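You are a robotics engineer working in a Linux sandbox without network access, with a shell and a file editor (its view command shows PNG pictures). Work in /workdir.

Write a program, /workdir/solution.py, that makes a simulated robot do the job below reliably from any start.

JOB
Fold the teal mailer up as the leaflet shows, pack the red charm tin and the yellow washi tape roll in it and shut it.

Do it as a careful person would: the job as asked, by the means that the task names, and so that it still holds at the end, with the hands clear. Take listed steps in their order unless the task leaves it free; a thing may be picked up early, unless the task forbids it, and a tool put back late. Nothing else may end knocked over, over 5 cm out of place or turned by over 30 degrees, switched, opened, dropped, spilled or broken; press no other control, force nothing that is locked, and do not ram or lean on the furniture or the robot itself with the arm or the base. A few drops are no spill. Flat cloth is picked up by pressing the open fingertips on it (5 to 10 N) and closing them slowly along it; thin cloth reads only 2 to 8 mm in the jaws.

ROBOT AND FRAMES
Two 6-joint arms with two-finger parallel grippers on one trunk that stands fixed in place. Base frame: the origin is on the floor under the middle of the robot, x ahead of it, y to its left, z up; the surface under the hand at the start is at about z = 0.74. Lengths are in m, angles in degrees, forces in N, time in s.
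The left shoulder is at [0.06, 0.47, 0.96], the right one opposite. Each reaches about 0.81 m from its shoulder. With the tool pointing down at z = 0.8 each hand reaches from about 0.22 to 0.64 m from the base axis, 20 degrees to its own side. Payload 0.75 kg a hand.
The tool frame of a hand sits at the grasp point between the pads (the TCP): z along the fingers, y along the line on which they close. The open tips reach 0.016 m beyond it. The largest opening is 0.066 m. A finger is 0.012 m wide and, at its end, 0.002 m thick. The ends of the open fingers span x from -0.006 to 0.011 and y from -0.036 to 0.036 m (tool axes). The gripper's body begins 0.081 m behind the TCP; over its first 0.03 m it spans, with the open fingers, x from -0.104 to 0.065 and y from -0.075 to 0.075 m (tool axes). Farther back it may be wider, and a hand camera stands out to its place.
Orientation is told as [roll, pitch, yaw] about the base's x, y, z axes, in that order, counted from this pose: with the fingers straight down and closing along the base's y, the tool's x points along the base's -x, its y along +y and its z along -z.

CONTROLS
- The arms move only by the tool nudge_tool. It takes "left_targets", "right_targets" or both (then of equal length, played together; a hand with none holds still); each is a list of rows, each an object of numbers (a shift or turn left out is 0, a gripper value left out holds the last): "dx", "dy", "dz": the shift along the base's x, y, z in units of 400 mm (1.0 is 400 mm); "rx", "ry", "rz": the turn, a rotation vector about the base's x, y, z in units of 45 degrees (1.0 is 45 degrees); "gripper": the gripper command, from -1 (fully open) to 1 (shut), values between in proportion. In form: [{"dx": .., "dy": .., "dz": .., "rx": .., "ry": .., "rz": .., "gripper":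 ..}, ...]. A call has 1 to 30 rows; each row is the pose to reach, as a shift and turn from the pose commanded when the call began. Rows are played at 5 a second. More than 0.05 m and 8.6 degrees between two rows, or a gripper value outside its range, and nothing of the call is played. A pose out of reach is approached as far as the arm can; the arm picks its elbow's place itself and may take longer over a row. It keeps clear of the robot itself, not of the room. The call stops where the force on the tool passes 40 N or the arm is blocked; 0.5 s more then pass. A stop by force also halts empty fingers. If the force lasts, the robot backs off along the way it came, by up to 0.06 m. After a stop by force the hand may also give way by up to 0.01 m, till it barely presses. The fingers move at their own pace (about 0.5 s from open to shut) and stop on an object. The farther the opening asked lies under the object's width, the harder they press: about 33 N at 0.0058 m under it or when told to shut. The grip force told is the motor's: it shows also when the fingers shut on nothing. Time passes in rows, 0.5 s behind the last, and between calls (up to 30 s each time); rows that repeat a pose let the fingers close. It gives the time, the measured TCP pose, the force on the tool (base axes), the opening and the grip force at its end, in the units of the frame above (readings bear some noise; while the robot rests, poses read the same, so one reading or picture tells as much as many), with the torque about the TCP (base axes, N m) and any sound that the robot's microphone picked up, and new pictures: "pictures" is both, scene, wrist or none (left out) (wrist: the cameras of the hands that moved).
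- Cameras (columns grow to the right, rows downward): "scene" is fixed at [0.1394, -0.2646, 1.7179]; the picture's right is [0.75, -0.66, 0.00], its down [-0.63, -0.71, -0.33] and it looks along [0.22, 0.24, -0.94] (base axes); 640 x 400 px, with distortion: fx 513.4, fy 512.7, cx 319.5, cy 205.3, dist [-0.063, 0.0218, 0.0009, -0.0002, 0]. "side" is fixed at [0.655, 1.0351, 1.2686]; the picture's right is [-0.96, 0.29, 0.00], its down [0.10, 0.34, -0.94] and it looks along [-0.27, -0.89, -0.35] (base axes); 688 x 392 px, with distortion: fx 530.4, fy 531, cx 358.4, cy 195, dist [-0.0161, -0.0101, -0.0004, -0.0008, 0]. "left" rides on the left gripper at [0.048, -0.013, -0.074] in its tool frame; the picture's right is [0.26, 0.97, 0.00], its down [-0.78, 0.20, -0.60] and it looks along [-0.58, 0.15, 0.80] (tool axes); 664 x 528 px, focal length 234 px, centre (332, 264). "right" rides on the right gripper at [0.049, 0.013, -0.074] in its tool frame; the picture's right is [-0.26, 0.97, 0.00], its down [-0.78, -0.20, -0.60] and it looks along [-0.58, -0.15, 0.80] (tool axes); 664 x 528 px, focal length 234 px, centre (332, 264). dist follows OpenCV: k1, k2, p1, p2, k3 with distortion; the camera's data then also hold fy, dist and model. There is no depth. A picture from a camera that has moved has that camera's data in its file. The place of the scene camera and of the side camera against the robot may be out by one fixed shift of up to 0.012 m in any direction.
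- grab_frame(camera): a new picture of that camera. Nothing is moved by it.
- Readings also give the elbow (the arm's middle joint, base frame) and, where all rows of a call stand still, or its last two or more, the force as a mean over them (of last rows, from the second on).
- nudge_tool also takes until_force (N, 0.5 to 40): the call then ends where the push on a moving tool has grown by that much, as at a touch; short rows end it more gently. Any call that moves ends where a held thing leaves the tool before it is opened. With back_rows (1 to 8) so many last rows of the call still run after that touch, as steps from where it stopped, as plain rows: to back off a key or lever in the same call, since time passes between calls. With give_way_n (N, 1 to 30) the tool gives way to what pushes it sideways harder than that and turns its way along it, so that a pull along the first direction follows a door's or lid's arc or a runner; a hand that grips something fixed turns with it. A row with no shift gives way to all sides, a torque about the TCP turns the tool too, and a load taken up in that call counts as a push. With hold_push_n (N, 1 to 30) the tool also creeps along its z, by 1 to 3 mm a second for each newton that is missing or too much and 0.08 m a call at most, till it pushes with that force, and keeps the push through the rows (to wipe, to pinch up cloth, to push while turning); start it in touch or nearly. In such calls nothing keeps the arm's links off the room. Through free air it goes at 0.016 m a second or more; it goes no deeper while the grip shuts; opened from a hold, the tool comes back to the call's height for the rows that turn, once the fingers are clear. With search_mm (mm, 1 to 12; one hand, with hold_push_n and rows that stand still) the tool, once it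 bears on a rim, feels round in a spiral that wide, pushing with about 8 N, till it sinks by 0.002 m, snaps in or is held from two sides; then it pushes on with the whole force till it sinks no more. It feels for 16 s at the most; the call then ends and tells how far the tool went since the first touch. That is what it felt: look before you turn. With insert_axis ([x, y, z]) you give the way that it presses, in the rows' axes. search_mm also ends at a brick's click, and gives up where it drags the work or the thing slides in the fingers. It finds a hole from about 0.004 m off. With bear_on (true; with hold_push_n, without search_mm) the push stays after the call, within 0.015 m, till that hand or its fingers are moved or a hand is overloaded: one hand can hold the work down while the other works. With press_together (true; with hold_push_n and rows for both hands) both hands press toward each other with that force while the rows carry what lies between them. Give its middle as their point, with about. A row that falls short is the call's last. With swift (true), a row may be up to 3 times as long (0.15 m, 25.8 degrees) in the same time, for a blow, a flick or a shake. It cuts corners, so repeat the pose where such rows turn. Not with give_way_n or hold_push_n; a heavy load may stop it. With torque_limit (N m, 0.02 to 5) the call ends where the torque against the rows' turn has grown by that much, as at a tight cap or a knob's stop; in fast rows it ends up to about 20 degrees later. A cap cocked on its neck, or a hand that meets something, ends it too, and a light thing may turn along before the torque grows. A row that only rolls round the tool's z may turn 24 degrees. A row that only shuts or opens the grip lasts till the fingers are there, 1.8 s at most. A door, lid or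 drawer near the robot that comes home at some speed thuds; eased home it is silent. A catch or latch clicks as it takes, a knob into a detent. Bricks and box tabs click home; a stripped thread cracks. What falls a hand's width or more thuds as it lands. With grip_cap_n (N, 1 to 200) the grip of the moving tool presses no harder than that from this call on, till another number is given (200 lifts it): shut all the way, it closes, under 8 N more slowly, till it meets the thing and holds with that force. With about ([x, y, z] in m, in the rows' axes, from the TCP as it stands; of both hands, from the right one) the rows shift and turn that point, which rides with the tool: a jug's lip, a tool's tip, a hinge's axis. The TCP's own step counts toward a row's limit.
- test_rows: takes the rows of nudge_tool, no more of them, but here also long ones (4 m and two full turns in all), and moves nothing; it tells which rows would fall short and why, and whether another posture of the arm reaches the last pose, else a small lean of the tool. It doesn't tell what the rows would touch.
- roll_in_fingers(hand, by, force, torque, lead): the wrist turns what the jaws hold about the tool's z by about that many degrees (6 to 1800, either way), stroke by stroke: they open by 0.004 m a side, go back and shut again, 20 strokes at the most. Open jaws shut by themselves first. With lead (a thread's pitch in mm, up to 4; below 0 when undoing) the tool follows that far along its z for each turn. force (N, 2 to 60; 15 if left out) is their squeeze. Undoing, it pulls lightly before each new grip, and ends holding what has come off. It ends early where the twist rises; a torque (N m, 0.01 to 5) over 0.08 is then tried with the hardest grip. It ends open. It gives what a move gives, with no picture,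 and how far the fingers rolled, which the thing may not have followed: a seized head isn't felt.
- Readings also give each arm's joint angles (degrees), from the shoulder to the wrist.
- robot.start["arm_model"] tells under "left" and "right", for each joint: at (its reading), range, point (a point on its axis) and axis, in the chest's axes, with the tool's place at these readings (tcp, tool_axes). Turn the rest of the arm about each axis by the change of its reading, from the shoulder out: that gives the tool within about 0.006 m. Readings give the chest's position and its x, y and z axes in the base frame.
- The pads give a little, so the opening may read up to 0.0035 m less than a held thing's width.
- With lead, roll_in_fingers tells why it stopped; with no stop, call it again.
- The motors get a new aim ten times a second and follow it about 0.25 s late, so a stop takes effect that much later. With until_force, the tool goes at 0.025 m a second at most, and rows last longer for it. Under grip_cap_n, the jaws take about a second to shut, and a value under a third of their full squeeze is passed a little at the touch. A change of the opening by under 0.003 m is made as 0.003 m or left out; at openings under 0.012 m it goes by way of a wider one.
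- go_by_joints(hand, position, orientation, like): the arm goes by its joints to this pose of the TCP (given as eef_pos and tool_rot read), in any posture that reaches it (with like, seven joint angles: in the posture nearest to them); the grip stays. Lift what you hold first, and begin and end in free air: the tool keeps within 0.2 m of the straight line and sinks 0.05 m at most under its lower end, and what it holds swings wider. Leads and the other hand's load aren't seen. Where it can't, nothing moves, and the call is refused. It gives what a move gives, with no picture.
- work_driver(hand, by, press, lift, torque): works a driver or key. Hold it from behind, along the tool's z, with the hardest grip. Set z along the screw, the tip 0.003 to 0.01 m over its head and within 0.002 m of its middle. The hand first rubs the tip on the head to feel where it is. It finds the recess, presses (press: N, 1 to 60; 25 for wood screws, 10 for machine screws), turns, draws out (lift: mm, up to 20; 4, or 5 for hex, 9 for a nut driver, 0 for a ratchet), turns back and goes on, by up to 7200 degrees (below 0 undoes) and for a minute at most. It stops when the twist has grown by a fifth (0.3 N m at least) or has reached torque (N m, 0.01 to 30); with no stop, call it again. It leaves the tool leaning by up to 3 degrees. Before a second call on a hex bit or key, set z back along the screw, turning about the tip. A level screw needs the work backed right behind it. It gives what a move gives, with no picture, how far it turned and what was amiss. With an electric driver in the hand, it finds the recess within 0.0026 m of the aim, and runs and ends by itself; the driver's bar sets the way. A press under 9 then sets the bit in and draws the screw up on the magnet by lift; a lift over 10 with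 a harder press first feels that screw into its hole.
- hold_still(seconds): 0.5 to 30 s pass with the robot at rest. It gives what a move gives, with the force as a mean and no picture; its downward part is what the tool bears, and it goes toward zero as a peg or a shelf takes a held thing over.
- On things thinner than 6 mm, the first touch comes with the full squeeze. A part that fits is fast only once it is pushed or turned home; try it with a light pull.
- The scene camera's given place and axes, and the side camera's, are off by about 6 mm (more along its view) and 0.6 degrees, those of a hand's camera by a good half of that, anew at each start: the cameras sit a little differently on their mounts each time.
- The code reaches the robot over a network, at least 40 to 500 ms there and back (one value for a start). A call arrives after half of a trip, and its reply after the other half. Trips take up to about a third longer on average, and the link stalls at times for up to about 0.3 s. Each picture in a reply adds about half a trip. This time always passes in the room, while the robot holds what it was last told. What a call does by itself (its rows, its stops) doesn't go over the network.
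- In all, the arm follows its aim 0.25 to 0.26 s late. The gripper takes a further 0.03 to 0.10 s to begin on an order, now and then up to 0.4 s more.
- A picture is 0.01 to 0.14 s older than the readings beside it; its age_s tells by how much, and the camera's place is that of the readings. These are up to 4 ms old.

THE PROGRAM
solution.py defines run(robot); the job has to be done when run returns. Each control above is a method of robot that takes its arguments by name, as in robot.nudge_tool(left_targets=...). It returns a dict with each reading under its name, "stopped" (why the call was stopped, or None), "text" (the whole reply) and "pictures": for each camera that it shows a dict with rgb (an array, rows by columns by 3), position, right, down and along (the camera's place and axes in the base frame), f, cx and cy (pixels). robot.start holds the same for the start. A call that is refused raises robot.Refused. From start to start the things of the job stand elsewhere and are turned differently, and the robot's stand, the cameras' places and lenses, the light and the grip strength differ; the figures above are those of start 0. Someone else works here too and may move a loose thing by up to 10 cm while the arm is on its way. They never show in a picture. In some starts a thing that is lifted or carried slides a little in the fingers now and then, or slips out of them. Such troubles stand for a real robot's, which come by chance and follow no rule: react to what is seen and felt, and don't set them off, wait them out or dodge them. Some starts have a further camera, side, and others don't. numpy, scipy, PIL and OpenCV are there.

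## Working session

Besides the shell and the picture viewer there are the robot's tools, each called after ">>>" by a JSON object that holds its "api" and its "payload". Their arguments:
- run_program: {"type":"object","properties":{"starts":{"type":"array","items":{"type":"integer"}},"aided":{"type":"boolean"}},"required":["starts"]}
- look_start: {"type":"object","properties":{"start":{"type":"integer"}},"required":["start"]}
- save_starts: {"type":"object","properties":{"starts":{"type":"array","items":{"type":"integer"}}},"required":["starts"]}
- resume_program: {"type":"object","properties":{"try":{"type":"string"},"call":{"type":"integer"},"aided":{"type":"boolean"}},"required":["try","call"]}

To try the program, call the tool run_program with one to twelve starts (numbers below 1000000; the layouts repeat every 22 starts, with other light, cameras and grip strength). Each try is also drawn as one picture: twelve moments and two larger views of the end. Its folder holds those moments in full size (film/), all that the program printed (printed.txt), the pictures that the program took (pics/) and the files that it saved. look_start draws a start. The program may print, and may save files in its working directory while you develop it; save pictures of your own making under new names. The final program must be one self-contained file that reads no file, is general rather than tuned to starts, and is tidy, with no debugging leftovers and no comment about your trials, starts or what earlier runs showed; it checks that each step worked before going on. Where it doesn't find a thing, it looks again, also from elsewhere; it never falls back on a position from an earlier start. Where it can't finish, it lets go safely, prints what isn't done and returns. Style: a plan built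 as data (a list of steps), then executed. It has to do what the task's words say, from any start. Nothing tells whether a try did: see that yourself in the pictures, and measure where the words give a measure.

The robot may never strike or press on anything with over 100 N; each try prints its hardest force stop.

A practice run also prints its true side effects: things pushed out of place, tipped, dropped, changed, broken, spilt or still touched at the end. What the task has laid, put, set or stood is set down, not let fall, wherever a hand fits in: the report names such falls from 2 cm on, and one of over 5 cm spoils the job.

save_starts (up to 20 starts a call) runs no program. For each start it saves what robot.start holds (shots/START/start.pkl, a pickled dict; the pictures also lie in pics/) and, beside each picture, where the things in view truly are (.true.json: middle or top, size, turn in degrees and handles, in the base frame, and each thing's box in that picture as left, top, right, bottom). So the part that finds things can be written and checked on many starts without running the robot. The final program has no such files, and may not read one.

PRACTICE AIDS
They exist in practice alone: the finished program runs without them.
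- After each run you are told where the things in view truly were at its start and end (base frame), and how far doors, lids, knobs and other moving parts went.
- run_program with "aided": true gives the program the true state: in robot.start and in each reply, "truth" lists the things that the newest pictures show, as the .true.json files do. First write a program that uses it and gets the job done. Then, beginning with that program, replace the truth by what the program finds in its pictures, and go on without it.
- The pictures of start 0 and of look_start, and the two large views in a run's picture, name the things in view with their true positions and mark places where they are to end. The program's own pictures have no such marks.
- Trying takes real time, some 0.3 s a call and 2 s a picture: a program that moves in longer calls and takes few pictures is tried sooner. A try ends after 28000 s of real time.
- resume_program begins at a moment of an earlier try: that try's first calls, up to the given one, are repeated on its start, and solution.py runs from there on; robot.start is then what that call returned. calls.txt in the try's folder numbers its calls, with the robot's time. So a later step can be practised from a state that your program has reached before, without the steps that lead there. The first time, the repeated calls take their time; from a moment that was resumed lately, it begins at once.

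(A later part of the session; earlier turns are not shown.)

```bash
cd /workdir; cat src/1_model.py src/5_plan.py; cat dev.py
```

```text
"""Folds a die-cut mailer, packs a tin and a tape roll in it and shuts it.

Lengths are in mm, angles in degrees, forces in N, moments in N m. The mailer's frame lies on the
table under the middle of its floor: u towards the lid, v to the left, z up.
"""
import re
from collections import namedtuple
from contextlib import suppress
from copy import deepcopy
from dataclasses import dataclass, field, replace
from functools import cached_property, partial
from typing import Callable

import cv2
import numpy as np
from scipy.linalg import block_diag
from scipy.ndimage import gaussian_filter1d
from scipy.spatial import ConvexHull
from scipy.spatial.transform import Rotation

# ---------------------------------------------------------------- geometry

X, Y, Z = np.eye(3)
DOWN = np.diag([-1.0, 1.0, -1.0])
TABLE = 740.0


class Failed(Exception):
    """A step did not go as planned."""


def vec(*values):
    return np.array(values, float)


def cos(angle):
    return np.cos(np.radians(angle))


def sin(angle):
    return np.sin(np.radians(angle))


def wrap(angle):
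    return (angle + 180) % 360 - 180


def rot(axis, angle=1.0):
    return cv2.Rodrigues(np.asarray(axis, float) * np.radians(angle))[0]


def turn_between(start, end):
    return Rotation.from_matrix(end @ start.T).as_rotvec(degrees=True)


def tool(towards, tilt, spin=0):
    """Axes of a hand that is spun about the vertical and then leans towards an azimuth."""
    return rot(rot(Z, towards) @ Y, tilt) @ rot(Z, spin) @ DOWN


def leaning(towards, tilt, spin=0):
    """Like tool, with the spin counted from where the jaws close in the plane of the lean."""
    return tool(towards, tilt, towards - 90 + spin)


# ---------------------------------------------------------------- the arms

SIGN = {"left": 1, "right": -1}
UPPER_ARM, FOREARM, WRIST, ELBOW_RISE = 305.9, 300.3, 199.7, 11.31
FINGERTIP = vec(2, 0, 16)
WIDE = 66.0
STIFFNESS = vec(78, 180, 300, 50, 80, 15)


def shoulder(side):
    return vec(60, 470 * SIGN[side], 960)


def chain(side, q):
    """The joints' axes, a point on each, and the tool's place and axes."""
    s, root = -SIGN[side], shoulder(side)
    waist = rot(Z, s * q[0])
    elbow = root + waist @ rot(Y, q[1] + ELBOW_RISE) @ Z * UPPER_ARM
    forearm = waist @ rot(Y, q[1] + q[2])
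    wrist = elbow + forearm[:, 2] * FOREARM
    rolled = forearm @ rot(Z, s * q[3])
    bent = rolled @ rot(Y, q[4])
    axes = np.array([s * Z, waist[:, 1], waist[:, 1], s * forearm[:, 2], rolled[:, 1], s * bent[:, 2]])
    points = np.array([root, root, elbow, wrist, wrist, wrist])
    return axes, points, wrist + WRIST * bent[:, 2], bent @ rot(Z, s * q[5])


def forward(side, q):
    return chain(side, q)[2:]


def postures(side, p, R):
    """The two sets of joint angles, wrist plain and flipped, that reach a pose."""
    s, w = -SIGN[side], p - WRIST * R[:, 2] - shoulder(side)
    d = min(np.linalg.norm(w), UPPER_ARM + FOREARM - 1e-3)
    heading, slope = np.degrees([np.arctan2(w[1], w[0]), np.arctan2(np.hypot(w[0], w[1]), w[2])])
    upper = slope - np.degrees(np.arccos((UPPER_ARM**2 + d**2 - FOREARM**2) / (2 * UPPER_ARM * d)))
    lower = slope + np.degrees(np.arccos((FOREARM**2 + d**2 - UPPER_ARM**2) / (2 * FOREARM * d)))
    hand = (rot(Z, heading) @ rot(Y, lower)).T @ R
    roll, bend, twist = Rotation.from_matrix(hand).as_euler("ZYZ", degrees=True)
    q = vec(s * heading, upper - ELBOW_RISE, lower - upper + ELBOW_RISE, s * roll, bend, s * twist)
    return q, wrap(q * [1, 1, 1, 1, -1, 1] + [0, 0, 0, 180, 0, 180])


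def inverse(side, p, R, near):
    return min((near + wrap(q - near) for q in postures(side, p, R)), key=lambda q: np.abs(q - near).sum())


def slack(side, q):
    """How far each joint sags under the arm's weight, and its dead band."""
    axes, points, _, R = chain(side, q)

    def lever(arm):
        return (np.cross(arm / 1000, -Z) * axes).sum(1)

    sag = (lever(points[2] - points) * [0, 2.09, 0, 0, 0, 0] + lever(points[3] - points) * [0, 1.48, 1.59, 0, 0, 0]
           + lever(R[:, 2] * 100) * [0, 2.1, 1.26, 5.07, 2.44, 0])
    return sag, vec(0.14, 0.28 + 0.45 * sag[1], 0.37, 0.19, 0.22, 0.15)


def bending(side, q, load):
    """How far the soft joints give under a load: force, moment and its point in the tool's frame."""
    axes, points, p, R = chain(side, q)
    torques = np.cross(axes, (p + R @ load[6:] - points) / 1000) @ load[:3] + axes @ load[3:6]
    return np.degrees(torques / STIFFNESS)


def cuboid(xs, ys, zs):
    return np.array([(x, y, z) for x in xs for y in ys for z in zs], float)


TRUNK = cuboid((0, 183), (-600, 600), (780, 833))


def bodies(side, q, width):
    """Corners of convex bodies that enclose the two fingers, the gripper and the arm."""
    _, points, p, R = chain(side, q)
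    a = width / 2
    fingers = [np.vstack([cuboid((-3, 7), (s * a, s * (a + 2)), (16,)),
                          cuboid((-28, 23), (s * (a + 4), s * (a + 31)), (-45, -60))]) for s in (1, -1)]
    gripper = [cuboid((-34, 24), (-75, 75), (-100, -60)), cuboid((-30, 30), (-30, 30), (-215, -81)),
               cuboid((-108, -30), (-25, 25), (-148, -98)), cuboid((25, 68), (-28, 28), (-95, -62))]
    joint = 50 * np.vstack([np.eye(3), -np.eye(3)])
    return [part @ R.T + p for part in fingers + gripper] + [np.vstack([joint + points[k], joint + points[k + 1]]) for k in (1, 2)]


# ---------------------------------------------------------------- the mailer

@dataclass
class Panel:
    parent: str
    pivot: tuple
    axis: np.ndarray
    corners: list
    creased: tuple


def die_cut():
    """The flat blank. A panel's `creased` numbers the sides that are creases, not cuts."""
    def mirrored(half):
        return half + [(u, -v) for u, v in half[::-1]]

    panels = {
        "floor": Panel(None, None, None, mirrored([(-56.5, 88.2), (56.5, 88.2)]), (0, 1, 2, 3)),
        "front": Panel("floor", (-56.5, 0), Y, mirrored([(-56.5, 85), (-115, 85)]), (0, 2, 3)),
        "back": Panel("floor", (56.5, 0), -Y, mirrored([(56.5, 85), (115.5, 85)]), (0, 1, 2, 3)),
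        "lid": Panel("back", (115.5, 0), -Y, mirrored([(115.5, 77), (225.3, 77)]), (0, 1, 2, 3)),
        "tuck": Panel("lid", (225.3, 0), -Y, mirrored([(225.3, 73), (261, 72.5), (271, 66.8), (276, 59), (277.8, 52)]), (9,)),
    }
    ear = [(59.1, 85), (59.1, 134), (63, 137.3), (96.7, 137.3), (110.2, 113.6), (112.7, 85)]
    wing = [(117, 77), (118, 87), (125, 99.5), (141, 114.8), (167, 128.6), (199, 128), (217.6, 77)]
    for side, s in SIGN.items():
        for name, parent, corners, creased in (
                ("front ear", "front", [(-u, v) for u, v in ear], (5,)),
                ("back ear", "back", ear, (5,)),
                ("outer", "floor", [(-57.2, 88.2), (57.2, 88.2), (57.2, 147.3), (-57.2, 147.3)], (0, 2)),
                ("top", f"{side} outer", [(-53.2, 147.3), (53.2, 147.3), (53.2, 154.1), (-53.2, 154.1)], (0, 2)),
                ("inner", f"{side} top", [(-53, 154.1), (53, 154.1), (50.7, 211.5), (-50.7, 211.5)], (0,)),
                ("wing", "lid", wing, (6,))):
            panels[f"{side} {name}"] = Panel(parent, (0, s * corners[0][1]), s * X, [(u, s * v) for u, v in corners], creased)
    return panels


PANELS = die_cut()
NAMES = list(PANELS)
CREASES = NAMES[1:]
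CARD = 3.0


def fold(angles):
    """Each panel's turn and shift from its place in the flat blank."""
    frames = {"floor": (np.eye(3), np.zeros(3))}
    for name in CREASES:
        panel = PANELS[name]
        (R, t), turn, pivot = frames[panel.parent], rot(panel.axis, angles[name]), vec(*panel.pivot, CARD / 2)
        frames[name] = R @ turn, R @ (pivot - turn @ pivot) + t
    return frames


def carried_by(name):
    return [name] + [n for child in CREASES if PANELS[child].parent == name for n in carried_by(child)]


def outline_points(spacing=3.5):
    """Points along the panels' sides and the floor's slots: place, outward direction, panel, on a crease."""
    rows = []
    for k, (name, panel) in enumerate(PANELS.items()):
        corners = np.array(panel.corners)
        for i, (a, b) in enumerate(zip(corners, np.roll(corners, -1, 0))):
            length = np.linalg.norm(b - a)
            out = vec(b[1] - a[1], a[0] - b[0]) / length
            out *= np.sign(out @ (a - corners.mean(0)))
            count = max(int(length / spacing), 1)
            for p in a + (b - a) * (np.arange(count)[:, None] + 0.5) / count:
                in_thumb_notch = name == "front" and i == 1 and abs(p[1]) < 13
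                if not in_thumb_notch:
                    rows.append(([*p, CARD / 2], [*out, 0], k, i in panel.creased))
    slot = [((u, v), (0, out)) for u in np.arange(21, 40, spacing) for v, out in ((80.9, 1), (85, -1))]
    slot += [((18.1, 83), (1, 0)), ((40.7, 83), (-1, 0))]
    for flip in ((1, 1), (1, -1), (-1, 1), (-1, -1)):
        rows += [([*np.multiply(p, flip), CARD / 2], [*np.multiply(out, flip), 0], 0, False) for p, out in slot]
    return [np.array(column) for column in zip(*rows)]


EDGE_POINT, EDGE_OUT, EDGE_PANEL, EDGE_CREASED = outline_points()
EDGE_MOVED = {name: np.isin(EDGE_PANEL, [NAMES.index(n) for n in carried_by(name)]) for name in CREASES}
SLABS = [np.unique(ConvexHull([(u, v, z) for u, v in panel.corners for z in (0.2, CARD - 0.2)]).equations.round(5), axis=0)
         for panel in PANELS.values()]


def first_hit(frames, eye, points, own=-1):
    """For each ray from the eye to a point, the share of the way at which it enters a panel."""
    first = np.full(len(points), np.inf)
    for k, (faces, (R, t)) in enumerate(zip(SLABS, frames.values())):
        normals = faces[:, :3] @ R.T
        rate = normals @ (points - eye).T + 1e-9
        share = -(normals @ (eye - t) + faces[:, 3])[:, None] / rate
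        enters, leaves = np.where(rate < 0, share, 0).max(0), np.where(rate > 0, share, np.inf).min(0)
        first = np.where((enters < leaves) & (own != k), np.minimum(first, enters), first)
    return first


# ---------------------------------------------------------------- the things to pack

@dataclass(frozen=True)
class Thing:
    """Its top face is a rounded rectangle with a coloured rim; `colour` weighs red, green and blue."""
    name: str
    half: tuple
    rounding: float
    rim: float
    height: float
    colour: tuple


TIN = Thing("red charm tin", (35, 23), 1, 4, 18, (1, -1, 0))
TAPE = Thing("yellow washi tape roll", (0, 0), 24.5, 8.5, 16, (0, 1, -1))




# ---------------------------------------------------------------- the plan

FLAT_STATION, WALL_STATION, BOX_STATION = vec(297, 5, 0), vec(412, 0, 0), vec(355, 0, 0)
TRIES = 4


@dataclass
class Step:
    """`act` is tried until `done` holds, with the mailer at `station`; `folds` are the crease angles it should leave."""
    name: str
    act: Callable
    done: Callable
    station: np.ndarray = None
    folds: dict = field(default_factory=dict)


def by(side, action):
    return lambda rig: action(rig.hands[side])


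def at_least(angle, *creases):
    return lambda rig: all(rig.world.angles[name] >= angle for name in creases)


def blank_found(rig):
    return bool(rig.views) and rig.world.agreement(rig.views) > 0.55


PLAN = [
    Step("find the mailer", find_blank, blank_found),
    Step("calibrate the hands", calibrate, lambda rig: blank_found(rig) and rig.world.calibrated),
    *(Step(f"move the {thing.name} out of the way", partial(clear_away, thing), partial(is_clear, thing)) for thing in (TIN, TAPE)),
    Step("tip the back wall up", by("right", tip_back_wall), at_least(30, "back"), FLAT_STATION, {"back": 44, "right back ear": 15}),
    Step("raise the back wall", by("right", raise_back_wall), at_least(78, "back"), None, {"back": 84, "right back ear": 5}),
    Step("raise the front wall", by("right", raise_front_wall), at_least(78, "front"), WALL_STATION,
         {"front": 85, "left front ear": -10, "right front ear": -10}),
    *(Step(f"fold the {side} ears in", by(side, fold_ears), at_least(EAR_FOLDED, f"{side} front ear", f"{side} back ear"), WALL_STATION,
           {f"{side} front ear": 84, f"{side} back ear": 84, "front": 80, "back": 80}) for side in ("right", "left")),
    Step("straighten the walls", by("left", straighten_walls), at_least(WALL_UPRIGHT, "front", "back"), WALL_STATION, {"front": 87, "back": 86}),
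    *(Step(f"roll the {side} side wall in", by(side, fold_side), partial(is_latched, side), WALL_STATION,
           {f"{side} outer": 90, f"{side} top": 90, f"{side} inner": 90}) for side in SIGN),
    *(Step(f"pack the {thing.name}", partial(pack, thing), partial(is_packed, thing), BOX_STATION) for thing in (TIN, TAPE)),
    Step("crease the tuck flap", by("left", crease_tuck), at_least(45, "tuck"), BOX_STATION, {"tuck": 60}),
    *(Step(f"fold the {side} wing in", by(side, fold_wing), at_least(80, f"{side} wing"), BOX_STATION, {f"{side} wing": 87}) for side in SIGN),
    Step("shut the lid", by("right", shut_lid), lambda rig: lid_angle(rig.world) > 84, BOX_STATION, {"lid": 90, "tuck": 90}),
]


def carry_out(rig, step):
    for attempt in range(TRIES + 1):
        try:
            if step.done(rig):
                return True
            if attempt == TRIES:
                break
            if step.station is not None:
                bring(rig, step.station)
            step.act(rig)
            rig.world.expect(step.folds)
        except (Failed, rig.robot.Refused) as trouble:
            print(f"{step.name}: {trouble}")
            withdraw(rig)
        with suppress(Failed, rig.robot.Refused):
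            survey(rig, list(step.folds))
    return False


def run(robot):
    rig = Rig(robot)
    for number, step in enumerate(PLAN):
        if not carry_out(rig, step):
            withdraw(rig)
            print("Not done:", "; ".join(step.name for step in PLAN[number:]))
            return
    print("The mailer is folded, packed and shut.")
# ---- development hooks
import os, pickle, inspect, time, glob
np.set_printoptions(precision=0, suppress=True, linewidth=250)
SH = {'front': 'F', 'back': 'B', 'lid': 'Lid', 'tuck': 'T'}
for _s in SIGN:
    _c = _s[0].upper()
    SH.update({f'{_s} front ear': f'e{_c}F', f'{_s} back ear': f'e{_c}B', f'{_s} outer': f'o{_c}', f'{_s} top': f't{_c}', f'{_s} inner': f'i{_c}', f'{_s} wing': f'w{_c}'})
LONG = {n: 'teal mailer ' + {'front': 'front wall', 'back': 'back wall', 'tuck': 'tuck flap'}.get(n, n.replace('outer', 'outer wall').replace('inner', 'inner wall').replace('top', 'wall top').replace('wing', 'lid wing')) for n in SH}
class D: n = 0; truth = {}; shown = {}; looks = []; step = 0; guard = False; exp = None; stop = 99; fresh = set()
def log(*a):
    with open('log.txt', 'a') as f: f.write(' '.join(map(str, a)) + '\n')
def I(v): return ','.join(f'{x:.0f}' for x in np.round(v) + 0)
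def true_place():
    m = D.truth.get('teal mailer')
    return None if m is None else np.r_[np.array(m['centre'][:2]) * 1000, (m['yaw'] + 180) % 180 - 90]
def true_angles(fresh=False): return {n: D.truth[LONG[n]]['now'] for n in SH if LONG[n] in (D.fresh if fresh else D.truth)}
def caller():
    skip = {'caller', 'dev_call', 'play', 'move', 'go', 'swing', 'shift', '<lambda>', '<genexpr>', '<listcomp>', 'wait'}
    out = []; f = inspect.currentframe()
    while f and len(out) < 2:
        if f.f_code.co_name not in skip: out.append(f.f_code.co_name)
        f = f.f_back
    return '/'.join(out[::-1])
_call = Rig.call
def dev_call(self, control, **kw):
    D.n += 1
    try: r = _call(self, control, **kw)
    except Exception as e:
        log(D.n, 'REFUSED', control, caller(), str(e)[:300]); raise
    D.fresh = {t['name'] for t in r.get('truth') or []}; D.truth.update({t['name']: t for t in r.get('truth') or []})
    if control != 'grab_frame':
        ch = {n: a for n, a in true_angles().items() if abs(a - D.shown.get(n, 0)) > 1.5}; D.shown.update(ch)
        hs = [h for h in self.hands.values() if h.side + '_targets' in kw]
        t = ' '.join(f"{h.side[0]}:e({I(h.lag())}) w{h.width:.0f} {np.linalg.norm(r[h.side + '_wrist_force']):.0f}N" for h in hs) or kw.get('hand', '')
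        tp = true_place(); m = D.truth.get('teal mailer', {})
        log(D.n, f"{r['clock']:.0f}s", caller(), t, '|', '' if tp is None else I(tp - self.world.place), f"tilt{m['tilt']}" if m.get('tilt') else '', '|', ' '.join(f'{SH[n]}={a:.0f}' for n, a in ch.items()),
            *[l[:200] for l in r['text'].split('\n') if 'heard' in l or 'reach' in l], 'STOP ' + r['stopped'][:100] if r['stopped'] else '')
    return r
Rig.call = dev_call
_shoot = Rig.shoot
def dev_shoot(self, *cams):
    n = D.n; V = _shoot(self, *cams)
    D.last = [dict(name=v.name, png=cv2.imencode('.png', v.lens['rgb'])[1], n=n + 1 + i, lens={k: x for k, x in v.lens.items() if k != 'rgb'}, read={k: x for k, x in self.reply.items() if k[:5] in ('left_', 'right')}) for i, v in enumerate(V)]
    return V
Rig.shoot = dev_shoot
_look = Rig.look
def dev_look(self, *cams, creases=(), slip=4):
    before = deepcopy(self.world.__dict__); t = time.process_time(); _look(self, *cams, creases=creases, slip=slip); w = self.world
    pickle.dump(dict(before=before, views=D.last, creases=list(creases), slip=slip, truth=D.truth, fresh=D.fresh, step=D.step, after=w.__dict__, n=D.n), open('looks.pkl', 'ab'))
    tp, ta = true_place(), true_angles(True)
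    bad = {n: a for n, a in ta.items() if abs(a - w.angles[n]) > 3 and n not in self.locked}
    log(D.n, 'LOOK', ''.join(c[0] for c in cams), I(w.place), 'err', '' if tp is None else np.round(w.place - tp, 1).tolist(), 'ag', [round(float(w.agreement([v])), 2) for v in self.views], f'{time.process_time() - t:.1f}s',
        ' '.join(f'{SH[n]}={w.angles[n]:.0f}' + (f'({ta[n]:.0f})' if n in ta else '') for n in SH if n in creases or n in bad))
    if D.guard:
        for n, a in bad.items():
            if abs(a - w.angles[n]) > 6 and 'top' not in n and 'inner' not in n: w.expect({n: a}, 3); log('   GUARD', n)
    if creases == () and slip > 4: save(self, 'looked')
Rig.look = dev_look
_spot = World.spot
def dev_spot(self, view, thing):
    s = _spot(self, view, thing); t = D.truth.get(thing.name)
    if s.likeness > 0.4: log(D.n, 'SPOT', thing.name[:3], view.name, f'{s.likeness:.2f}', I(s.place), '' if t is None else 'err ' + I(np.array(s.place) - np.array(t['centre'][:2]) * 1000))
    return s
World.spot = dev_spot
def save(rig, tag):
    st = dict(world=rig.world.__dict__, hands={s: {k: v for k, v in h.__dict__.items() if k != 'rig'} for s, h in rig.hands.items()}, locked=rig.locked, n=D.n, step=D.step, truth=D.truth, reply={k: v for k, v in rig.reply.items() if k != 'pictures'})
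    pickle.dump(st, open(f'state{D.n}.pkl', 'wb')); log(f'=== {D.n} {tag}')
_survey = survey
def survey(rig, creases=()):
    _survey(rig, creases); save(rig, 'surveyed')
_print = print
def print(*a): _print(*a); log('PRINT', *a)
def load(robot):
    rig = Rig(robot); D.truth = {t['name']: t for t in robot.start.get('truth') or []}
    if robot.start['clock'] > 0:
        start = os.getcwd().split('_start')[-1]
        f = [l for l in open('/workdir/resume.txt').read().split() if f'_start{start}/' in l][-1]
        st = pickle.load(open('/workdir/runs/' + f, 'rb')); rig.world.__dict__.update(st['world']); D.n, D.step = st['n'], st['step']; rig.locked = st.get('locked', {}); D.truth = {**st['truth'], **D.truth}; rig.reply = {**st['reply'], **rig.reply}
        for s, h in st['hands'].items(): rig.hands[s].__dict__.update(h)
        rig.shoot('scene', *SIGN); D.n -= 0
    return rig
def run(robot):
    D.rig = rig = load(robot); first = D.step
    if D.exp and D.exp(rig) is None: return
    for D.step, step in list(enumerate(PLAN))[first:D.stop]:
        log(f'##### {D.step} {step.name}')
        if not carry_out(rig, step):
            withdraw(rig); print('Not done:', step.name); return
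    print('finished')
def ta(*names): t = true_angles(); log('   ', ' '.join(f'{SH[n]}={t[n]:.1f}' for n in names), 'grip', [D.rig.reply[s + '_grasp_force'] for s in SIGN], [round(h.width, 1) for h in D.rig.hands.values()])
def snap(cam, name): cv2.imwrite(f'{name}.png', D.rig.call('grab_frame', camera=cam)['pictures'][cam]['rgb'][:, :, ::-1])
```

```bash
cd /workdir; cat src/2_sight.py
```

```text
# ---------------------------------------------------------------- pictures

def joints_read(reply, side):
    R = Rotation.from_euler("xyz", reply[f"{side}_tool_rot"], degrees=True).as_matrix() @ DOWN
    return inverse(side, np.array(reply[f"{side}_eef_pos"]) * 1000, R, np.delete(reply[f"{side}_joint angles"], 2))


class View:
    """A picture, its camera, and the readings that were taken with it."""

    def __init__(self, name, reply):
        self.name, self.lens = name, reply["pictures"][name]
        self.joints = {side: joints_read(reply, side) for side in SIGN}
        self.widths = {side: reply[f"{side}_width"] * 1000 for side in SIGN}
        self.eye = np.array(self.lens["position"]) * 1000
        self.axes = Rotation.from_matrix(np.array([self.lens[k] for k in ("right", "down", "along")]).T).as_matrix()
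        self.rgb = cv2.GaussianBlur(self.lens["rgb"].astype(np.float32), (0, 0), 0.7)
        red, green = self.rgb[..., 0], self.rgb[..., 1]
        self.teal = np.minimum((green - red) / (green + red + 16), 0.45)
        self.tone = np.log(green + 8)
        self.free = np.ones_like(green)
        self.tint = np.median(self.rgb[(self.teal < 0.05) & (green > 70)], axis=0)

    def project(self, points, camera):
        eye, axes = camera
        lens, d = self.lens, (points - eye) @ axes
        x, y = (d[..., k] / np.maximum(d[..., 2], 1e-3) for k in (0, 1))
        if "dist" in lens:
            k1, k2, p1, p2, k3 = lens["dist"]
            r2 = np.minimum(x * x + y * y, 1.5)
            scale = 1 + r2 * (k1 + r2 * (k2 + r2 * k3))
            x, y = x * scale + 2 * p1 * x * y + p2 * (r2 + 2 * x * x), y * scale + p1 * (r2 + 2 * y * y) + 2 * p2 * x * y
        return np.stack([lens["f"] * x + lens["cx"], lens.get("fy", lens["f"]) * y + lens["cy"]], -1)

    def hull(self, corners, camera):
        """The outline in the picture of a convex body, which may reach behind the camera."""
        share = np.linspace(0, 1, 12)[:, None, None, None]
        points = (corners[:, None] * share + corners * (1 - share)).reshape(-1, 3)
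        pixels = self.project(points[(points - camera[0]) @ camera[1][:, 2] > 6], camera)
        return cv2.convexHull(np.clip(pixels if len(pixels) else [[-99, -99]], -4000, 4000).astype(np.int32))

    def cover(self, corners, camera):
        hull = self.hull(corners, camera)
        cv2.fillConvexPoly(self.free, hull, 0)
        cv2.polylines(self.free, [hull], True, 0, 20 if self.name in SIGN else 5)

    @cached_property
    def tealness(self):
        """At half size: 1 where the picture is teal, -1 where it is not, 0 where the robot is in the way."""
        return cv2.resize(np.clip((self.teal - 0.14) * 12, -1, 1) * self.free, None, fx=0.5, fy=0.5, interpolation=cv2.INTER_AREA)

    def silhouette(self, camera, frames):
        mask = np.zeros_like(self.tealness)
        for panel, (R, t) in zip(PANELS.values(), frames.values()):
            corners = np.insert(panel.corners, 2, CARD / 2, axis=1) @ R.T + t
            cv2.fillConvexPoly(mask, self.hull(corners, camera) // 2, 1)
        return mask

    def outline(self, camera, frames, among=True):
        """The outline points in sight: their numbers, places, pixels, outward normals, and whether
        they only show as one shade of teal against another."""
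        eye, axes = camera
        R, t = (np.array(part)[EDGE_PANEL] for part in zip(*frames.values()))
        points, out = np.einsum("nij,nj->ni", R, EDGE_POINT) + t, np.einsum("nij,nj->ni", R, EDGE_OUT)
        distance = np.linalg.norm(eye - points, axis=1)
        back = (eye - points) / distance[:, None]
        facing = (R[:, :, 2] * back).sum(1)
        points += R[:, :, 2] * np.sign(facing)[:, None] * CARD / 2
        pixels = self.project(points, camera)
        inside = ((pixels > 2) & (pixels < np.array(self.free.shape[::-1]) - 3)).all(1)
        k = np.flatnonzero(among & inside & (np.abs(facing) > 0.1) & ((points - eye) @ axes[:, 2] > 15))
        k = k[self.free[pixels[k, 1].astype(int), pixels[k, 0].astype(int)] > 0]
        k = k[first_hit(frames, eye, points[k] - out[k], EDGE_PANEL[k]) > 0.995]
        beyond = points[k] + out[k] * (3.5 / np.maximum(np.abs(facing[k]), 0.3))[:, None]
        backed = np.isfinite(first_hit(frames, eye, beyond))
        cut_shows = (out[k] * back[k]).sum(1) * CARD * self.lens["f"] / distance[k] > 1
        usable = ~(EDGE_CREASED[k] & backed)
        k, faint = k[usable], (backed & ~cut_shows)[usable]
        along = self.project(points[k] + np.cross(R[k, :, 2], out[k]), camera) - pixels[k]
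        normals = along[:, ::-1] * [1, -1] / np.linalg.norm(along, axis=1)[:, None]
        normals *= np.sign(((self.project(points[k] + out[k], camera) - pixels[k]) * normals).sum(1))[:, None]
        return k, points[k], pixels[k], normals, faint

    def edges(self, pixels, normals, faint, windows):
        """Offset and strength (0 to 1) of the likeliest edge across each outline point."""
        if len(pixels) == 0:
            return np.zeros(0), np.zeros(0)
        blur = np.clip(np.median(windows) / 4, 0.6, 4)
        half = int(4 * windows.max() + 6 * blur)
        offsets = np.arange(-half, half + 1) / 2
        grid = (pixels[:, None] + normals[:, None] * offsets[:, None]).astype(np.float32)

        def profile(image):
            return cv2.remap(image, grid, None, cv2.INTER_LINEAR, borderMode=cv2.BORDER_REPLICATE)

        def rise(image):
            return gaussian_filter1d(profile(image), 2 * blur, axis=1, order=1, mode="nearest") * 5 * np.hypot(blur, 1)

        response = -rise(self.teal) / 0.3
        response = np.where(faint[:, None], np.maximum(0.7 * response, np.minimum(2 * np.abs(rise(self.tone)), 0.7)), response)
        peak = (response >= np.roll(response, 1, 1)) & (response >= np.roll(response, -1, 1)) & (profile(self.free) > 0.99)
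        strength = np.clip((response - 0.15) / 0.6, 0, 1) * peak
        best = (strength * np.exp(-0.5 * (offsets / (1.3 * windows[:, None])) ** 2)).argmax(1)
        return offsets[best], strength[np.arange(len(best)), best]


# ---------------------------------------------------------------- what is known of the world

ERRORS = {"left": slice(0, 12), "right": slice(12, 24), "scene": slice(24, 30)}
PLACE = slice(30, 33)
KNOWN = 33
AREA = 30
Sighting = namedtuple("Sighting", "likeness place yaw")


class World:
    """Estimates, from edges in the pictures, the mailer's place and crease angles together with the
    errors of the arms' joint readings and of the cameras' mounts."""

    def __init__(self):
        arm = [1.2] * 3 + [2.5] * 3 + [3] * 3 + [0.4] * 3
        self.state = np.zeros(KNOWN)
        self.state[PLACE] = 330, 0, 0
        self.cov = np.diag(np.square(arm + arm + [9] * 3 + [0.6] * 3 + [14, 14, 3]))
        self.angles = dict.fromkeys(CREASES, 0.0)
        self.doubt = dict.fromkeys(CREASES, 0.3)

    @property
    def place(self):
        return self.state[PLACE]

    @property
    def calibrated(self):
        return all(np.sqrt(np.diag(self.cov)[ERRORS[side]][3:5]).max() < 0.35 for side in SIGN)

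    def frame(self, state=None):
        x, y, yaw = (self.state if state is None else state)[PLACE]
        return vec(x, y, TABLE), rot(Z, yaw)

    def joint_errors(self, side):
        return self.state[ERRORS[side]][:6]

    def camera(self, view, state=None):
        """The camera's true place and axes in the base frame."""
        errors = (self.state if state is None else state)[ERRORS[view.name]]
        if view.name not in SIGN:
            return view.eye + errors[:3], rot(errors[3:]) @ view.axes
        q = view.joints[view.name]
        (p_read, R_read), (p, R) = forward(view.name, q), forward(view.name, q + errors[:6])
        return p + R @ (R_read.T @ (view.eye - p_read) + errors[6:9]), R @ rot(errors[9:]) @ R_read.T @ view.axes

    def camera_at_mailer(self, view, state=None):
        (origin, R), (eye, axes) = self.frame(state), self.camera(view, state)
        return R.T @ (eye - origin), R.T @ axes

    def mask_robot(self, view):
        view.cover(TRUNK, self.camera(view))
        for side in SIGN:
            parts = bodies(side, view.joints[side] + self.joint_errors(side), view.widths[side])
            for corners in parts[:2] if side == view.name else parts:
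                view.cover(corners, self.camera(view))

    def loosen(self, shift, turn):
        """Allows for the mailer having moved."""
        self.cov[PLACE, PLACE] += np.diag(np.square([shift, shift, turn]))

    def suppose(self, place):
        self.state[PLACE] = place
        self.loosen(10, 4)

    def expect(self, angles, doubt=10):
        self.angles.update(angles)
        self.doubt.update(dict.fromkeys(angles, doubt))

    def camera_slopes(self, view):
        """How the camera shifts and turns against the mailer with each unknown."""
        eye, axes = self.camera_at_mailer(view)
        slopes = np.zeros((6, KNOWN))
        for k in np.r_[ERRORS[view.name], PLACE]:
            moved_eye, moved_axes = self.camera_at_mailer(view, self.state + 0.01 * np.eye(KNOWN)[k])
            slopes[:, k] = np.r_[moved_eye - eye, turn_between(axes, moved_axes)] / 0.01
        return slopes

    def fitted(self, views, guess=0, rounds=9):
        """A new World in which the outline is drawn onto the pictures' edges, in narrowing windows."""
        jitter = [[0.6] * 3 + [0.15] * 3 if view.name in SIGN else [0.2] * 3 + [0.02] * 3 for view in views]
        start = np.r_[self.state, [self.angles[name] for name in CREASES], np.zeros(6 * len(views))]
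        spread = block_diag(self.cov, np.diag(np.square(np.r_[[self.doubt[name] for name in CREASES], np.ravel(jitter)])))
        prior, x, creases = np.linalg.inv(spread), start.copy(), slice(KNOWN, KNOWN + len(CREASES))
        slopes = [self.camera_slopes(view) for view in views]
        x[:KNOWN] += guess
        for _ in range(rounds):
            frames, rows = fold(dict(zip(CREASES, x[creases]))), []
            for i, view in enumerate(views):
                own = slice(creases.stop + 6 * i, creases.stop + 6 * i + 6)
                eye, axes = self.camera_at_mailer(view, x)
                camera = eye + x[own][:3], rot(x[own][3:]) @ axes
                k, points, pixels, normals, faint = view.outline(camera, frames)
                pull = (((view.project(points + 0.1 * np.eye(3)[:, None], camera) - pixels) * normals).sum(2) / 0.1).T
                J = np.zeros((len(k), len(x)))
                J[:, own] = -np.c_[pull, np.radians(np.cross(points - camera[0], pull))]
                J[:, :KNOWN] = J[:, own] @ slopes[i]
                for column, name in enumerate(CREASES, KNOWN):
                    (R, t), panel = frames[name], PANELS[name]
                    swing = np.cross(R @ panel.axis, points - R @ [*panel.pivot, CARD / 2] - t)
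                    J[:, column] = np.radians((swing * pull).sum(1)) * EDGE_MOVED[name][k]
                windows = np.clip(1.3 * np.sqrt((J @ spread * J).sum(1)), 1.3, 24)
                rows.append((J, windows, *view.edges(pixels, normals, faint, windows)))
            J, windows, offsets, strength = (np.concatenate(column) for column in zip(*rows))
            step = np.zeros(len(x))
            for _ in range(4):
                weights = strength / (1 + ((offsets - J @ step) / (0.6 * windows)) ** 2) ** 2 / (8 * np.maximum(0.4 * windows, 1) ** 2)
                cov = np.linalg.inv(J.T * weights @ J + prior)
                step = cov @ (J.T @ (weights * offsets) - prior @ (x - start))
            x += step
            spread = 0.45 * spread + 0.55 * cov
        world = World()
        world.state, world.cov = x[:KNOWN], cov[:KNOWN, :KNOWN]
        world.angles, world.doubt = dict(zip(CREASES, x[creases])), dict(zip(CREASES, np.sqrt(np.diag(cov)[creases])))
        return world

    def support(self, views, angles=None, among=True, within=1.5):
        """How many of the outline points in sight lie on an edge, and how many are in sight."""
        frames, found, seen = fold(angles or self.angles), 0, 0
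        for view in views:
            camera = self.camera_at_mailer(view)
            k, points, pixels, normals, faint = view.outline(camera, frames, among)
            windows = np.clip(within * view.lens["f"] / np.linalg.norm(points - camera[0], axis=1), 1.2, 10)
            offsets, strength = view.edges(pixels, normals, faint, windows)
            found += (np.minimum(2 * strength, 1) * (np.abs(offsets) <= windows)).sum()
            seen += len(k)
        return found, seen

    def agreement(self, views, among=True):
        found, seen = self.support(views, among=among)
        return found / max(seen, 1)

    def merit(self, views, angles=None, **options):
        """Counts for the outline lying on edges, and for the silhouette covering teal and nothing else."""
        (found, seen), frames, area = self.support(views, angles, **options), fold(angles or self.angles), 0
        for view in views:
            camera = self.camera_at_mailer(view)
            area += (view.silhouette(camera, frames) * view.tealness).sum() * (2 * np.linalg.norm(camera[0]) / view.lens["f"]) ** 2
        return found - 0.45 * seen + area / AREA

    def scan(self, views, name):
        """The angle of one crease, out of its whole range, that the pictures bear out best."""
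        return max(np.arange(0, 125, 4.0), key=lambda angle: self.merit(
            views, angles={**self.angles, name: angle}, among=EDGE_MOVED[name], within=2.5))

    def search(self, view, turns):
        """Moves the mailer to where its silhouette covers the most teal of the scene picture."""
        camera, frames = self.camera(view), fold(self.angles)
        shapes = [np.c_[PANELS[name].corners, np.full(len(PANELS[name].corners), CARD)] @ R.T + t for name, (R, t) in frames.items()]
        for turns in (turns, np.arange(-6, 7, 2)):
            origin, matches = self.frame()[0], []
            middle = view.project(origin, camera)
            for yaw in self.place[2] + turns:
                stamp = np.zeros((241, 241), np.float32)
                for shape in shapes:
                    pixels = (view.project(shape @ rot(Z, yaw).T + origin, camera) - middle) / 2 + 120
                    cv2.fillConvexPoly(stamp, np.round(pixels).astype(np.int32), 1)
                _, best, _, at = cv2.minMaxLoc(cv2.filter2D(view.tealness, -1, stamp, borderType=cv2.BORDER_CONSTANT))
                matches.append((best, yaw, at))
            _, yaw, at = max(matches)
            ray = camera[1] @ [(2 * at[0] - view.lens["cx"]) / view.lens["f"], (2 * at[1] - view.lens["cy"]) / view.lens["f"], 1]
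            self.state[PLACE] = *(camera[0] + ray * (TABLE - camera[0][2]) / ray[2])[:2], wrap(yaw)

    def rescanned(self, views, creases):
        world = deepcopy(self)
        for name in creases:
            world.expect({name: world.scan(views, name)}, 4)
        return world

    def revised(self, views, creases=()):
        """The best fit to new pictures. It allows for the named creases standing quite otherwise than
        expected and, while the fit is poor, for the mailer or a camera being far from its place."""
        def best(worlds):
            return max(worlds, key=lambda world: world.merit(views))

        def poor(world):
            return any(found < 0.5 * seen - 10 for found, seen in (world.support([view]) for view in views))

        start, world = self, self.fitted(views)
        if poor(world) and views[0].name == "scene":
            moved = deepcopy(self)
            moved.search(views[0], np.arange(-48, 49, 8))
            moved.loosen(10, 3)
            moved = moved.fitted(views[:1])
            world, start = max((world, self), (moved.fitted(views), moved), key=lambda pair: pair[0].merit(views))
        for guess in np.random.default_rng(0).multivariate_normal(np.zeros(KNOWN), start.cov, 12):
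            if poor(world):
                world = best([world, start.fitted(views, guess)])
        if creases:
            scanned = world.rescanned(views, creases)
            start = deepcopy(start)
            start.expect({name: scanned.angles[name] for name in creases}, 5)
            world = best([world, start.fitted(views, world.state - start.state)])
        return world

    def match(self, view, thing, middle, span, scale, yaws):
        """Where the thing's top face best matches the picture, seen from above: likeness, place, yaw."""
        xs, ys = (np.arange(c - s, c + s, scale) for c, s in zip(middle, span))
        plane = np.stack(np.broadcast_arrays(xs[:, None], ys, TABLE + thing.height), -1)
        grid = view.project(plane, self.camera(view)).astype(np.float32)
        free = cv2.remap(view.free, grid, None, cv2.INTER_LINEAR)
        colour = np.maximum(cv2.remap(view.rgb, grid, None, cv2.INTER_LINEAR) / view.tint @ thing.colour, 0) * free
        reach = int((np.hypot(*thing.half) + thing.rounding + 3) / scale)
        offsets, matches = np.moveaxis(np.mgrid[-reach:reach + 1, -reach:reach + 1], 0, -1) * scale, []
        for yaw in yaws:
            beyond = np.abs(offsets @ rot(Z, yaw)[:2, :2]) - thing.half
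            depth = thing.rounding - np.linalg.norm(np.maximum(beyond, 0), axis=-1) - np.minimum(beyond.max(-1), 0)
            stamp = cv2.GaussianBlur(((depth > 0) & (depth < thing.rim)).astype(np.float32), (0, 0), 1.5 / scale)
            stamp -= stamp.mean()
            mean, square = (cv2.blur(image, stamp.shape) for image in (colour, colour**2))
            likeness = cv2.filter2D(colour, -1, stamp / stamp.std() / stamp.size) / np.sqrt(square - mean**2 + 4e-4)
            _, best, _, (j, i) = cv2.minMaxLoc(likeness)
            matches.append((best, (xs[i], ys[j]), yaw))
        return max(matches)

    def spot(self, view, thing):
        yaws = np.arange(-90, 90, 9) if any(thing.half) else [0]
        _, place, yaw = self.match(view, thing, (380, 0), (280, 620), 2, yaws)
        return Sighting(*self.match(view, thing, place, (60, 60), 0.5, yaw + np.arange(-6, 7, 1.5)))
```

```bash
cd /workdir; cat src/3_motion.py
```

```text
# ---------------------------------------------------------------- moving the hands

@dataclass
class Way:
    """A waypoint in the mailer's frame, written for the left hand and mirrored for the right.

    It leads the point between the fingertips, or the point `finger` mm from there along the jaws.
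    `gap` is the opening; `force` and `moment` are what the hand is meant to exert there.
    """
    at: np.ndarray
    axes: np.ndarray
    gap: float = None
    finger: float = 0
    force: np.ndarray = (0, 0, 0)
    moment: np.ndarray = (0, 0, 0)

    def moved(self, shift=0, **changes):
        return replace(self, at=np.add(self.at, shift), **changes)

    def backed(self, distance, **changes):
        return self.moved(-distance * self.axes[:, 2], **changes)


Target = namedtuple("Target", "p R load gap")


class Hand:
    """One arm. Its commands make up for sag, joint friction, the expected load and the reading errors."""

    def __init__(self, rig, side):
        self.rig, self.side, self.mirror = rig, side, np.diag([1.0, SIGN[side], 1.0])
        self.rise, self.bearing = 0, 0
        self.take_stock()

    @property
    def other(self):
        return self.rig.hands["right" if self.side == "left" else "left"]

    @property
    def joints(self):
        return joints_read(self.rig.reply, self.side)

    @property
    def errors(self):
        return self.rig.world.joint_errors(self.side)

    @property
    def width(self):
        return self.rig.reply[f"{self.side}_width"] * 1000

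    def take_stock(self):
        self.aim, self.drift, self.load = self.joints, np.zeros(6), np.r_[np.zeros(6), FINGERTIP]
        self.command = forward(self.side, self.aim - slack(self.side, self.aim)[0])

    def frame(self):
        origin, R = self.rig.world.frame()
        return origin + Z * self.rise, R @ self.mirror

    def local(self, p, R, finger=0):
        """A pose of the tool in the base frame as a waypoint."""
        (origin, A), R = self.frame(), R @ self.mirror
        return Way(A.T @ (p + R @ (FINGERTIP + finger * Y) - origin), A.T @ R, finger=finger)

    def fixed(self, at, axes, **settings):
        """The waypoint for a fingertip's place on the table, given in the base's (mirrored) axes."""
        R = self.mirror @ axes @ self.mirror
        return self.local(self.mirror @ at + Z * TABLE - R @ FINGERTIP, R).moved(**settings)

    def now(self, finger=0):
        return self.local(*forward(self.side, self.joints + self.errors), finger)

    def aimed(self, finger=0):
        return self.local(*forward(self.side, self.aim + self.errors), finger)

    def lag(self):
        return self.now().at - self.aimed().at

    def target(self, way):
        origin, A = self.frame()
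        R, lever = A @ way.axes @ self.mirror, self.mirror @ (FINGERTIP + way.finger * Y)
        load = np.r_[A @ way.force, SIGN[self.side] * A @ way.moment, lever]
        return Target(origin + A @ way.at - R @ lever, R, load, way.gap)

    def staying(self):
        return Target(*forward(self.side, self.aim + self.errors), self.load, None)

    def rows(self, targets):
        (p_start, R_start), rows = self.command, []
        for p, R, load, gap in targets:
            q = inverse(self.side, p, R, self.aim + self.errors) - self.errors
            bend, (sag, band) = bending(self.side, q, load), slack(self.side, q)
            stride = q - self.aim + 0.2 * (bend - bending(self.side, self.aim, self.load))
            self.aim, self.load, self.drift = q, load, np.clip(self.drift + stride / 0.12, -1, 1)
            self.command = forward(self.side, q - sag + band * self.drift + bend)
            values = np.r_[(self.command[0] - p_start) / 400, turn_between(R_start, self.command[1]) / 45]
            rows.append(dict(zip(("dx", "dy", "dz", "rx", "ry", "rz"), values.tolist())))
            if gap is not None:
                rows[-1]["gripper"] = float(1 - 2 * np.clip(gap / WIDE, 0, 1))
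        return rows

    def swing(self, q):
        sag, band = slack(self.side, q)
        drift = np.clip((q - self.joints) / 0.5, -1, 1)
        p, R = forward(self.side, q - sag + band * drift)
        orientation = Rotation.from_matrix(R @ DOWN).as_euler("xyz", degrees=True)
        self.rig.call("go_by_joints", hand=self.side, position=(p / 1000).tolist(), orientation=orientation.tolist(),
                      like=np.insert(q, 2, 0).tolist())
        self.aim, self.drift, self.load, self.command = q, drift, np.r_[np.zeros(6), FINGERTIP], (p, R)
        if np.abs(self.joints - q).max() > 4:
            self.take_stock()
            raise Failed(f"the {self.side} arm did not take up its posture")

    def jump(self, way, flipped=False):
        """Goes through free air by the joints. The wrist is flipped high up and off to the side."""
        self.rise = 0
        p, R = self.target(way)[:2]
        q = postures(self.side, p, R)[flipped] - self.errors
        if q[4] * self.aim[4] < 0:
            high = postures(self.side, self.mirror @ vec(320, 380, 925), DOWN)[0]
            for wrist in (self.aim, q):
                self.swing(np.r_[high[:3], wrist[3], np.clip(wrist[4], -25, 25), wrist[5]])
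        if np.abs(q - self.aim).max() > 0.5:
            self.swing(q)

    def go(self, *ways, **pace):
        self.rig.move({self: ways}, **pace)

    def shift(self, *shifts, **pace):
        self.go(*(self.aimed().moved(shift) for shift in shifts), **pace)

    def grip(self, gap, squeeze=200):
        self.go(self.aimed().moved(gap=gap), rest=2, grip_cap_n=squeeze)

    def hold(self, way, force=11):
        """Presses on the mailer and, from then on, leans against what the other hand exerts."""
        self.rig.touch({self: way})
        self.bearing = force

    def bracing(self, against, share):
        return self.staying()._replace(load=np.r_[-share * against.load[:2], -self.bearing, 0, 0, 0, FINGERTIP])

    def release(self):
        self.bearing, way = 0, self.aimed()
        self.go(way.moved(force=-3 * Z), way.moved(12 * Z), step=8, rest=0)


class Rig:
    """The robot together with what it knows."""

    def __init__(self, robot):
        self.robot, self.reply, self.world = robot, robot.start, World()
        self.hands = {side: Hand(self, side) for side in SIGN}
        self.heard, self.views, self.locked = "", [], {}

    def call(self, control, **arguments):
        reply = getattr(self.robot, control)(**arguments)
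        self.reply = {**self.reply, "stopped": None, **reply}
        self.heard += " ".join(re.findall(r"heard.*", reply["text"]))
        return self.reply

    def wait(self, seconds):
        self.call("hold_still", seconds=seconds)

    def move(self, routes, step=25, turn=6, rest=1, share=0.8, **options):
        """Leads hands through their waypoints, at most `step` mm and `turn` degrees to a row."""
        targets = {hand: [hand.target(way) for way in ways] for hand, ways in routes.items()}
        first = next(iter(routes))
        if first.other.bearing and first.other not in routes:
            targets[first.other] = [first.other.bracing(target, share) for target in targets[first]]
        paths, starts = {hand: [] for hand in targets}, [hand.staying() for hand in targets]
        for ends in zip(*targets.values()):
            count = int(np.ceil(max(max(np.linalg.norm(b.p - a.p) / step, np.linalg.norm(turn_between(a.R, b.R)) / turn,
                                        np.linalg.norm((b.load - a.load)[:3] * [1, 1, 0.5]) / 3, 0.5) for a, b in zip(starts, ends))))
            for path, a, b in zip(paths.values(), starts, ends):
                lever, swing = b.load[6:], turn_between(a.R, b.R)
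                for t in np.arange(1, count + 1) / count:
                    R, point = rot(swing, t) @ a.R, (1 - t) * (a.p + a.R @ lever) + t * (b.p + b.R @ lever)
                    path.append(Target(point - R @ lever, R, np.r_[((1 - t) * a.load + t * b.load)[:6], lever], b.gap))
            starts = ends
        self.play({hand: path + path[-1:] * rest for hand, path in paths.items()}, options)

    def play(self, paths, options):
        while any(paths.values()):
            rows = {f"{hand.side}_targets": hand.rows(path[:30]) for hand, path in paths.items()}
            reply, played = self.call("nudge_tool", **rows, **options), 30
            trouble = re.search(r".*out of reach.*", reply["text"])
            if reply["stopped"] or trouble:
                for hand in self.hands.values():
                    hand.take_stock()
                let_go = re.search(r"row (\d+).*left the tool", reply["stopped"] or "")
                if not let_go:
                    raise Failed(reply["stopped"] or trouble[0])
                played = max(int(let_go[1]) - 1, 1)
            paths = {hand: path[played:] for hand, path in paths.items()}

    def touch(self, ways):
        """Sets fingertips down on their waypoints and learns at what height they bear."""
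        self.move({hand: [way.moved(10 * Z)] for hand, way in ways.items()}, step=15, rest=0)
        self.move({hand: [way.moved(-Z, force=-5 * Z)] for hand, way in ways.items()}, step=4)
        for hand, way in ways.items():
            miss = hand.now(way.finger).at - way.at
            if np.abs(miss).max() > 12:
                raise Failed(f"the {hand.side} hand did not come down where it should")
            p, R = hand.target(way.moved(miss))[:2]
            hand.aim, hand.rise = inverse(hand.side, p, R, hand.aim) - hand.errors, hand.rise + miss[2]

    def shoot(self, *cameras):
        self.views = [View(name, self.call("grab_frame", camera=name)) for name in cameras]
        for view in self.views:
            self.world.mask_robot(view)
        return self.views

    def look(self, *cameras, creases=(), slip=4):
        """Brings the mailer's place and creases up to date; `creases` are those that were worked on."""
        self.world.loosen(slip, slip / 2.5)
        self.world.doubt = {name: min(np.hypot(doubt, 10 if name in creases else slip / 2), 12) for name, doubt in self.world.doubt.items()}
        self.world.expect(self.locked, 0.5)
        self.world = self.world.revised(self.shoot(*cameras), [name for name in creases if name not in self.locked])
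```

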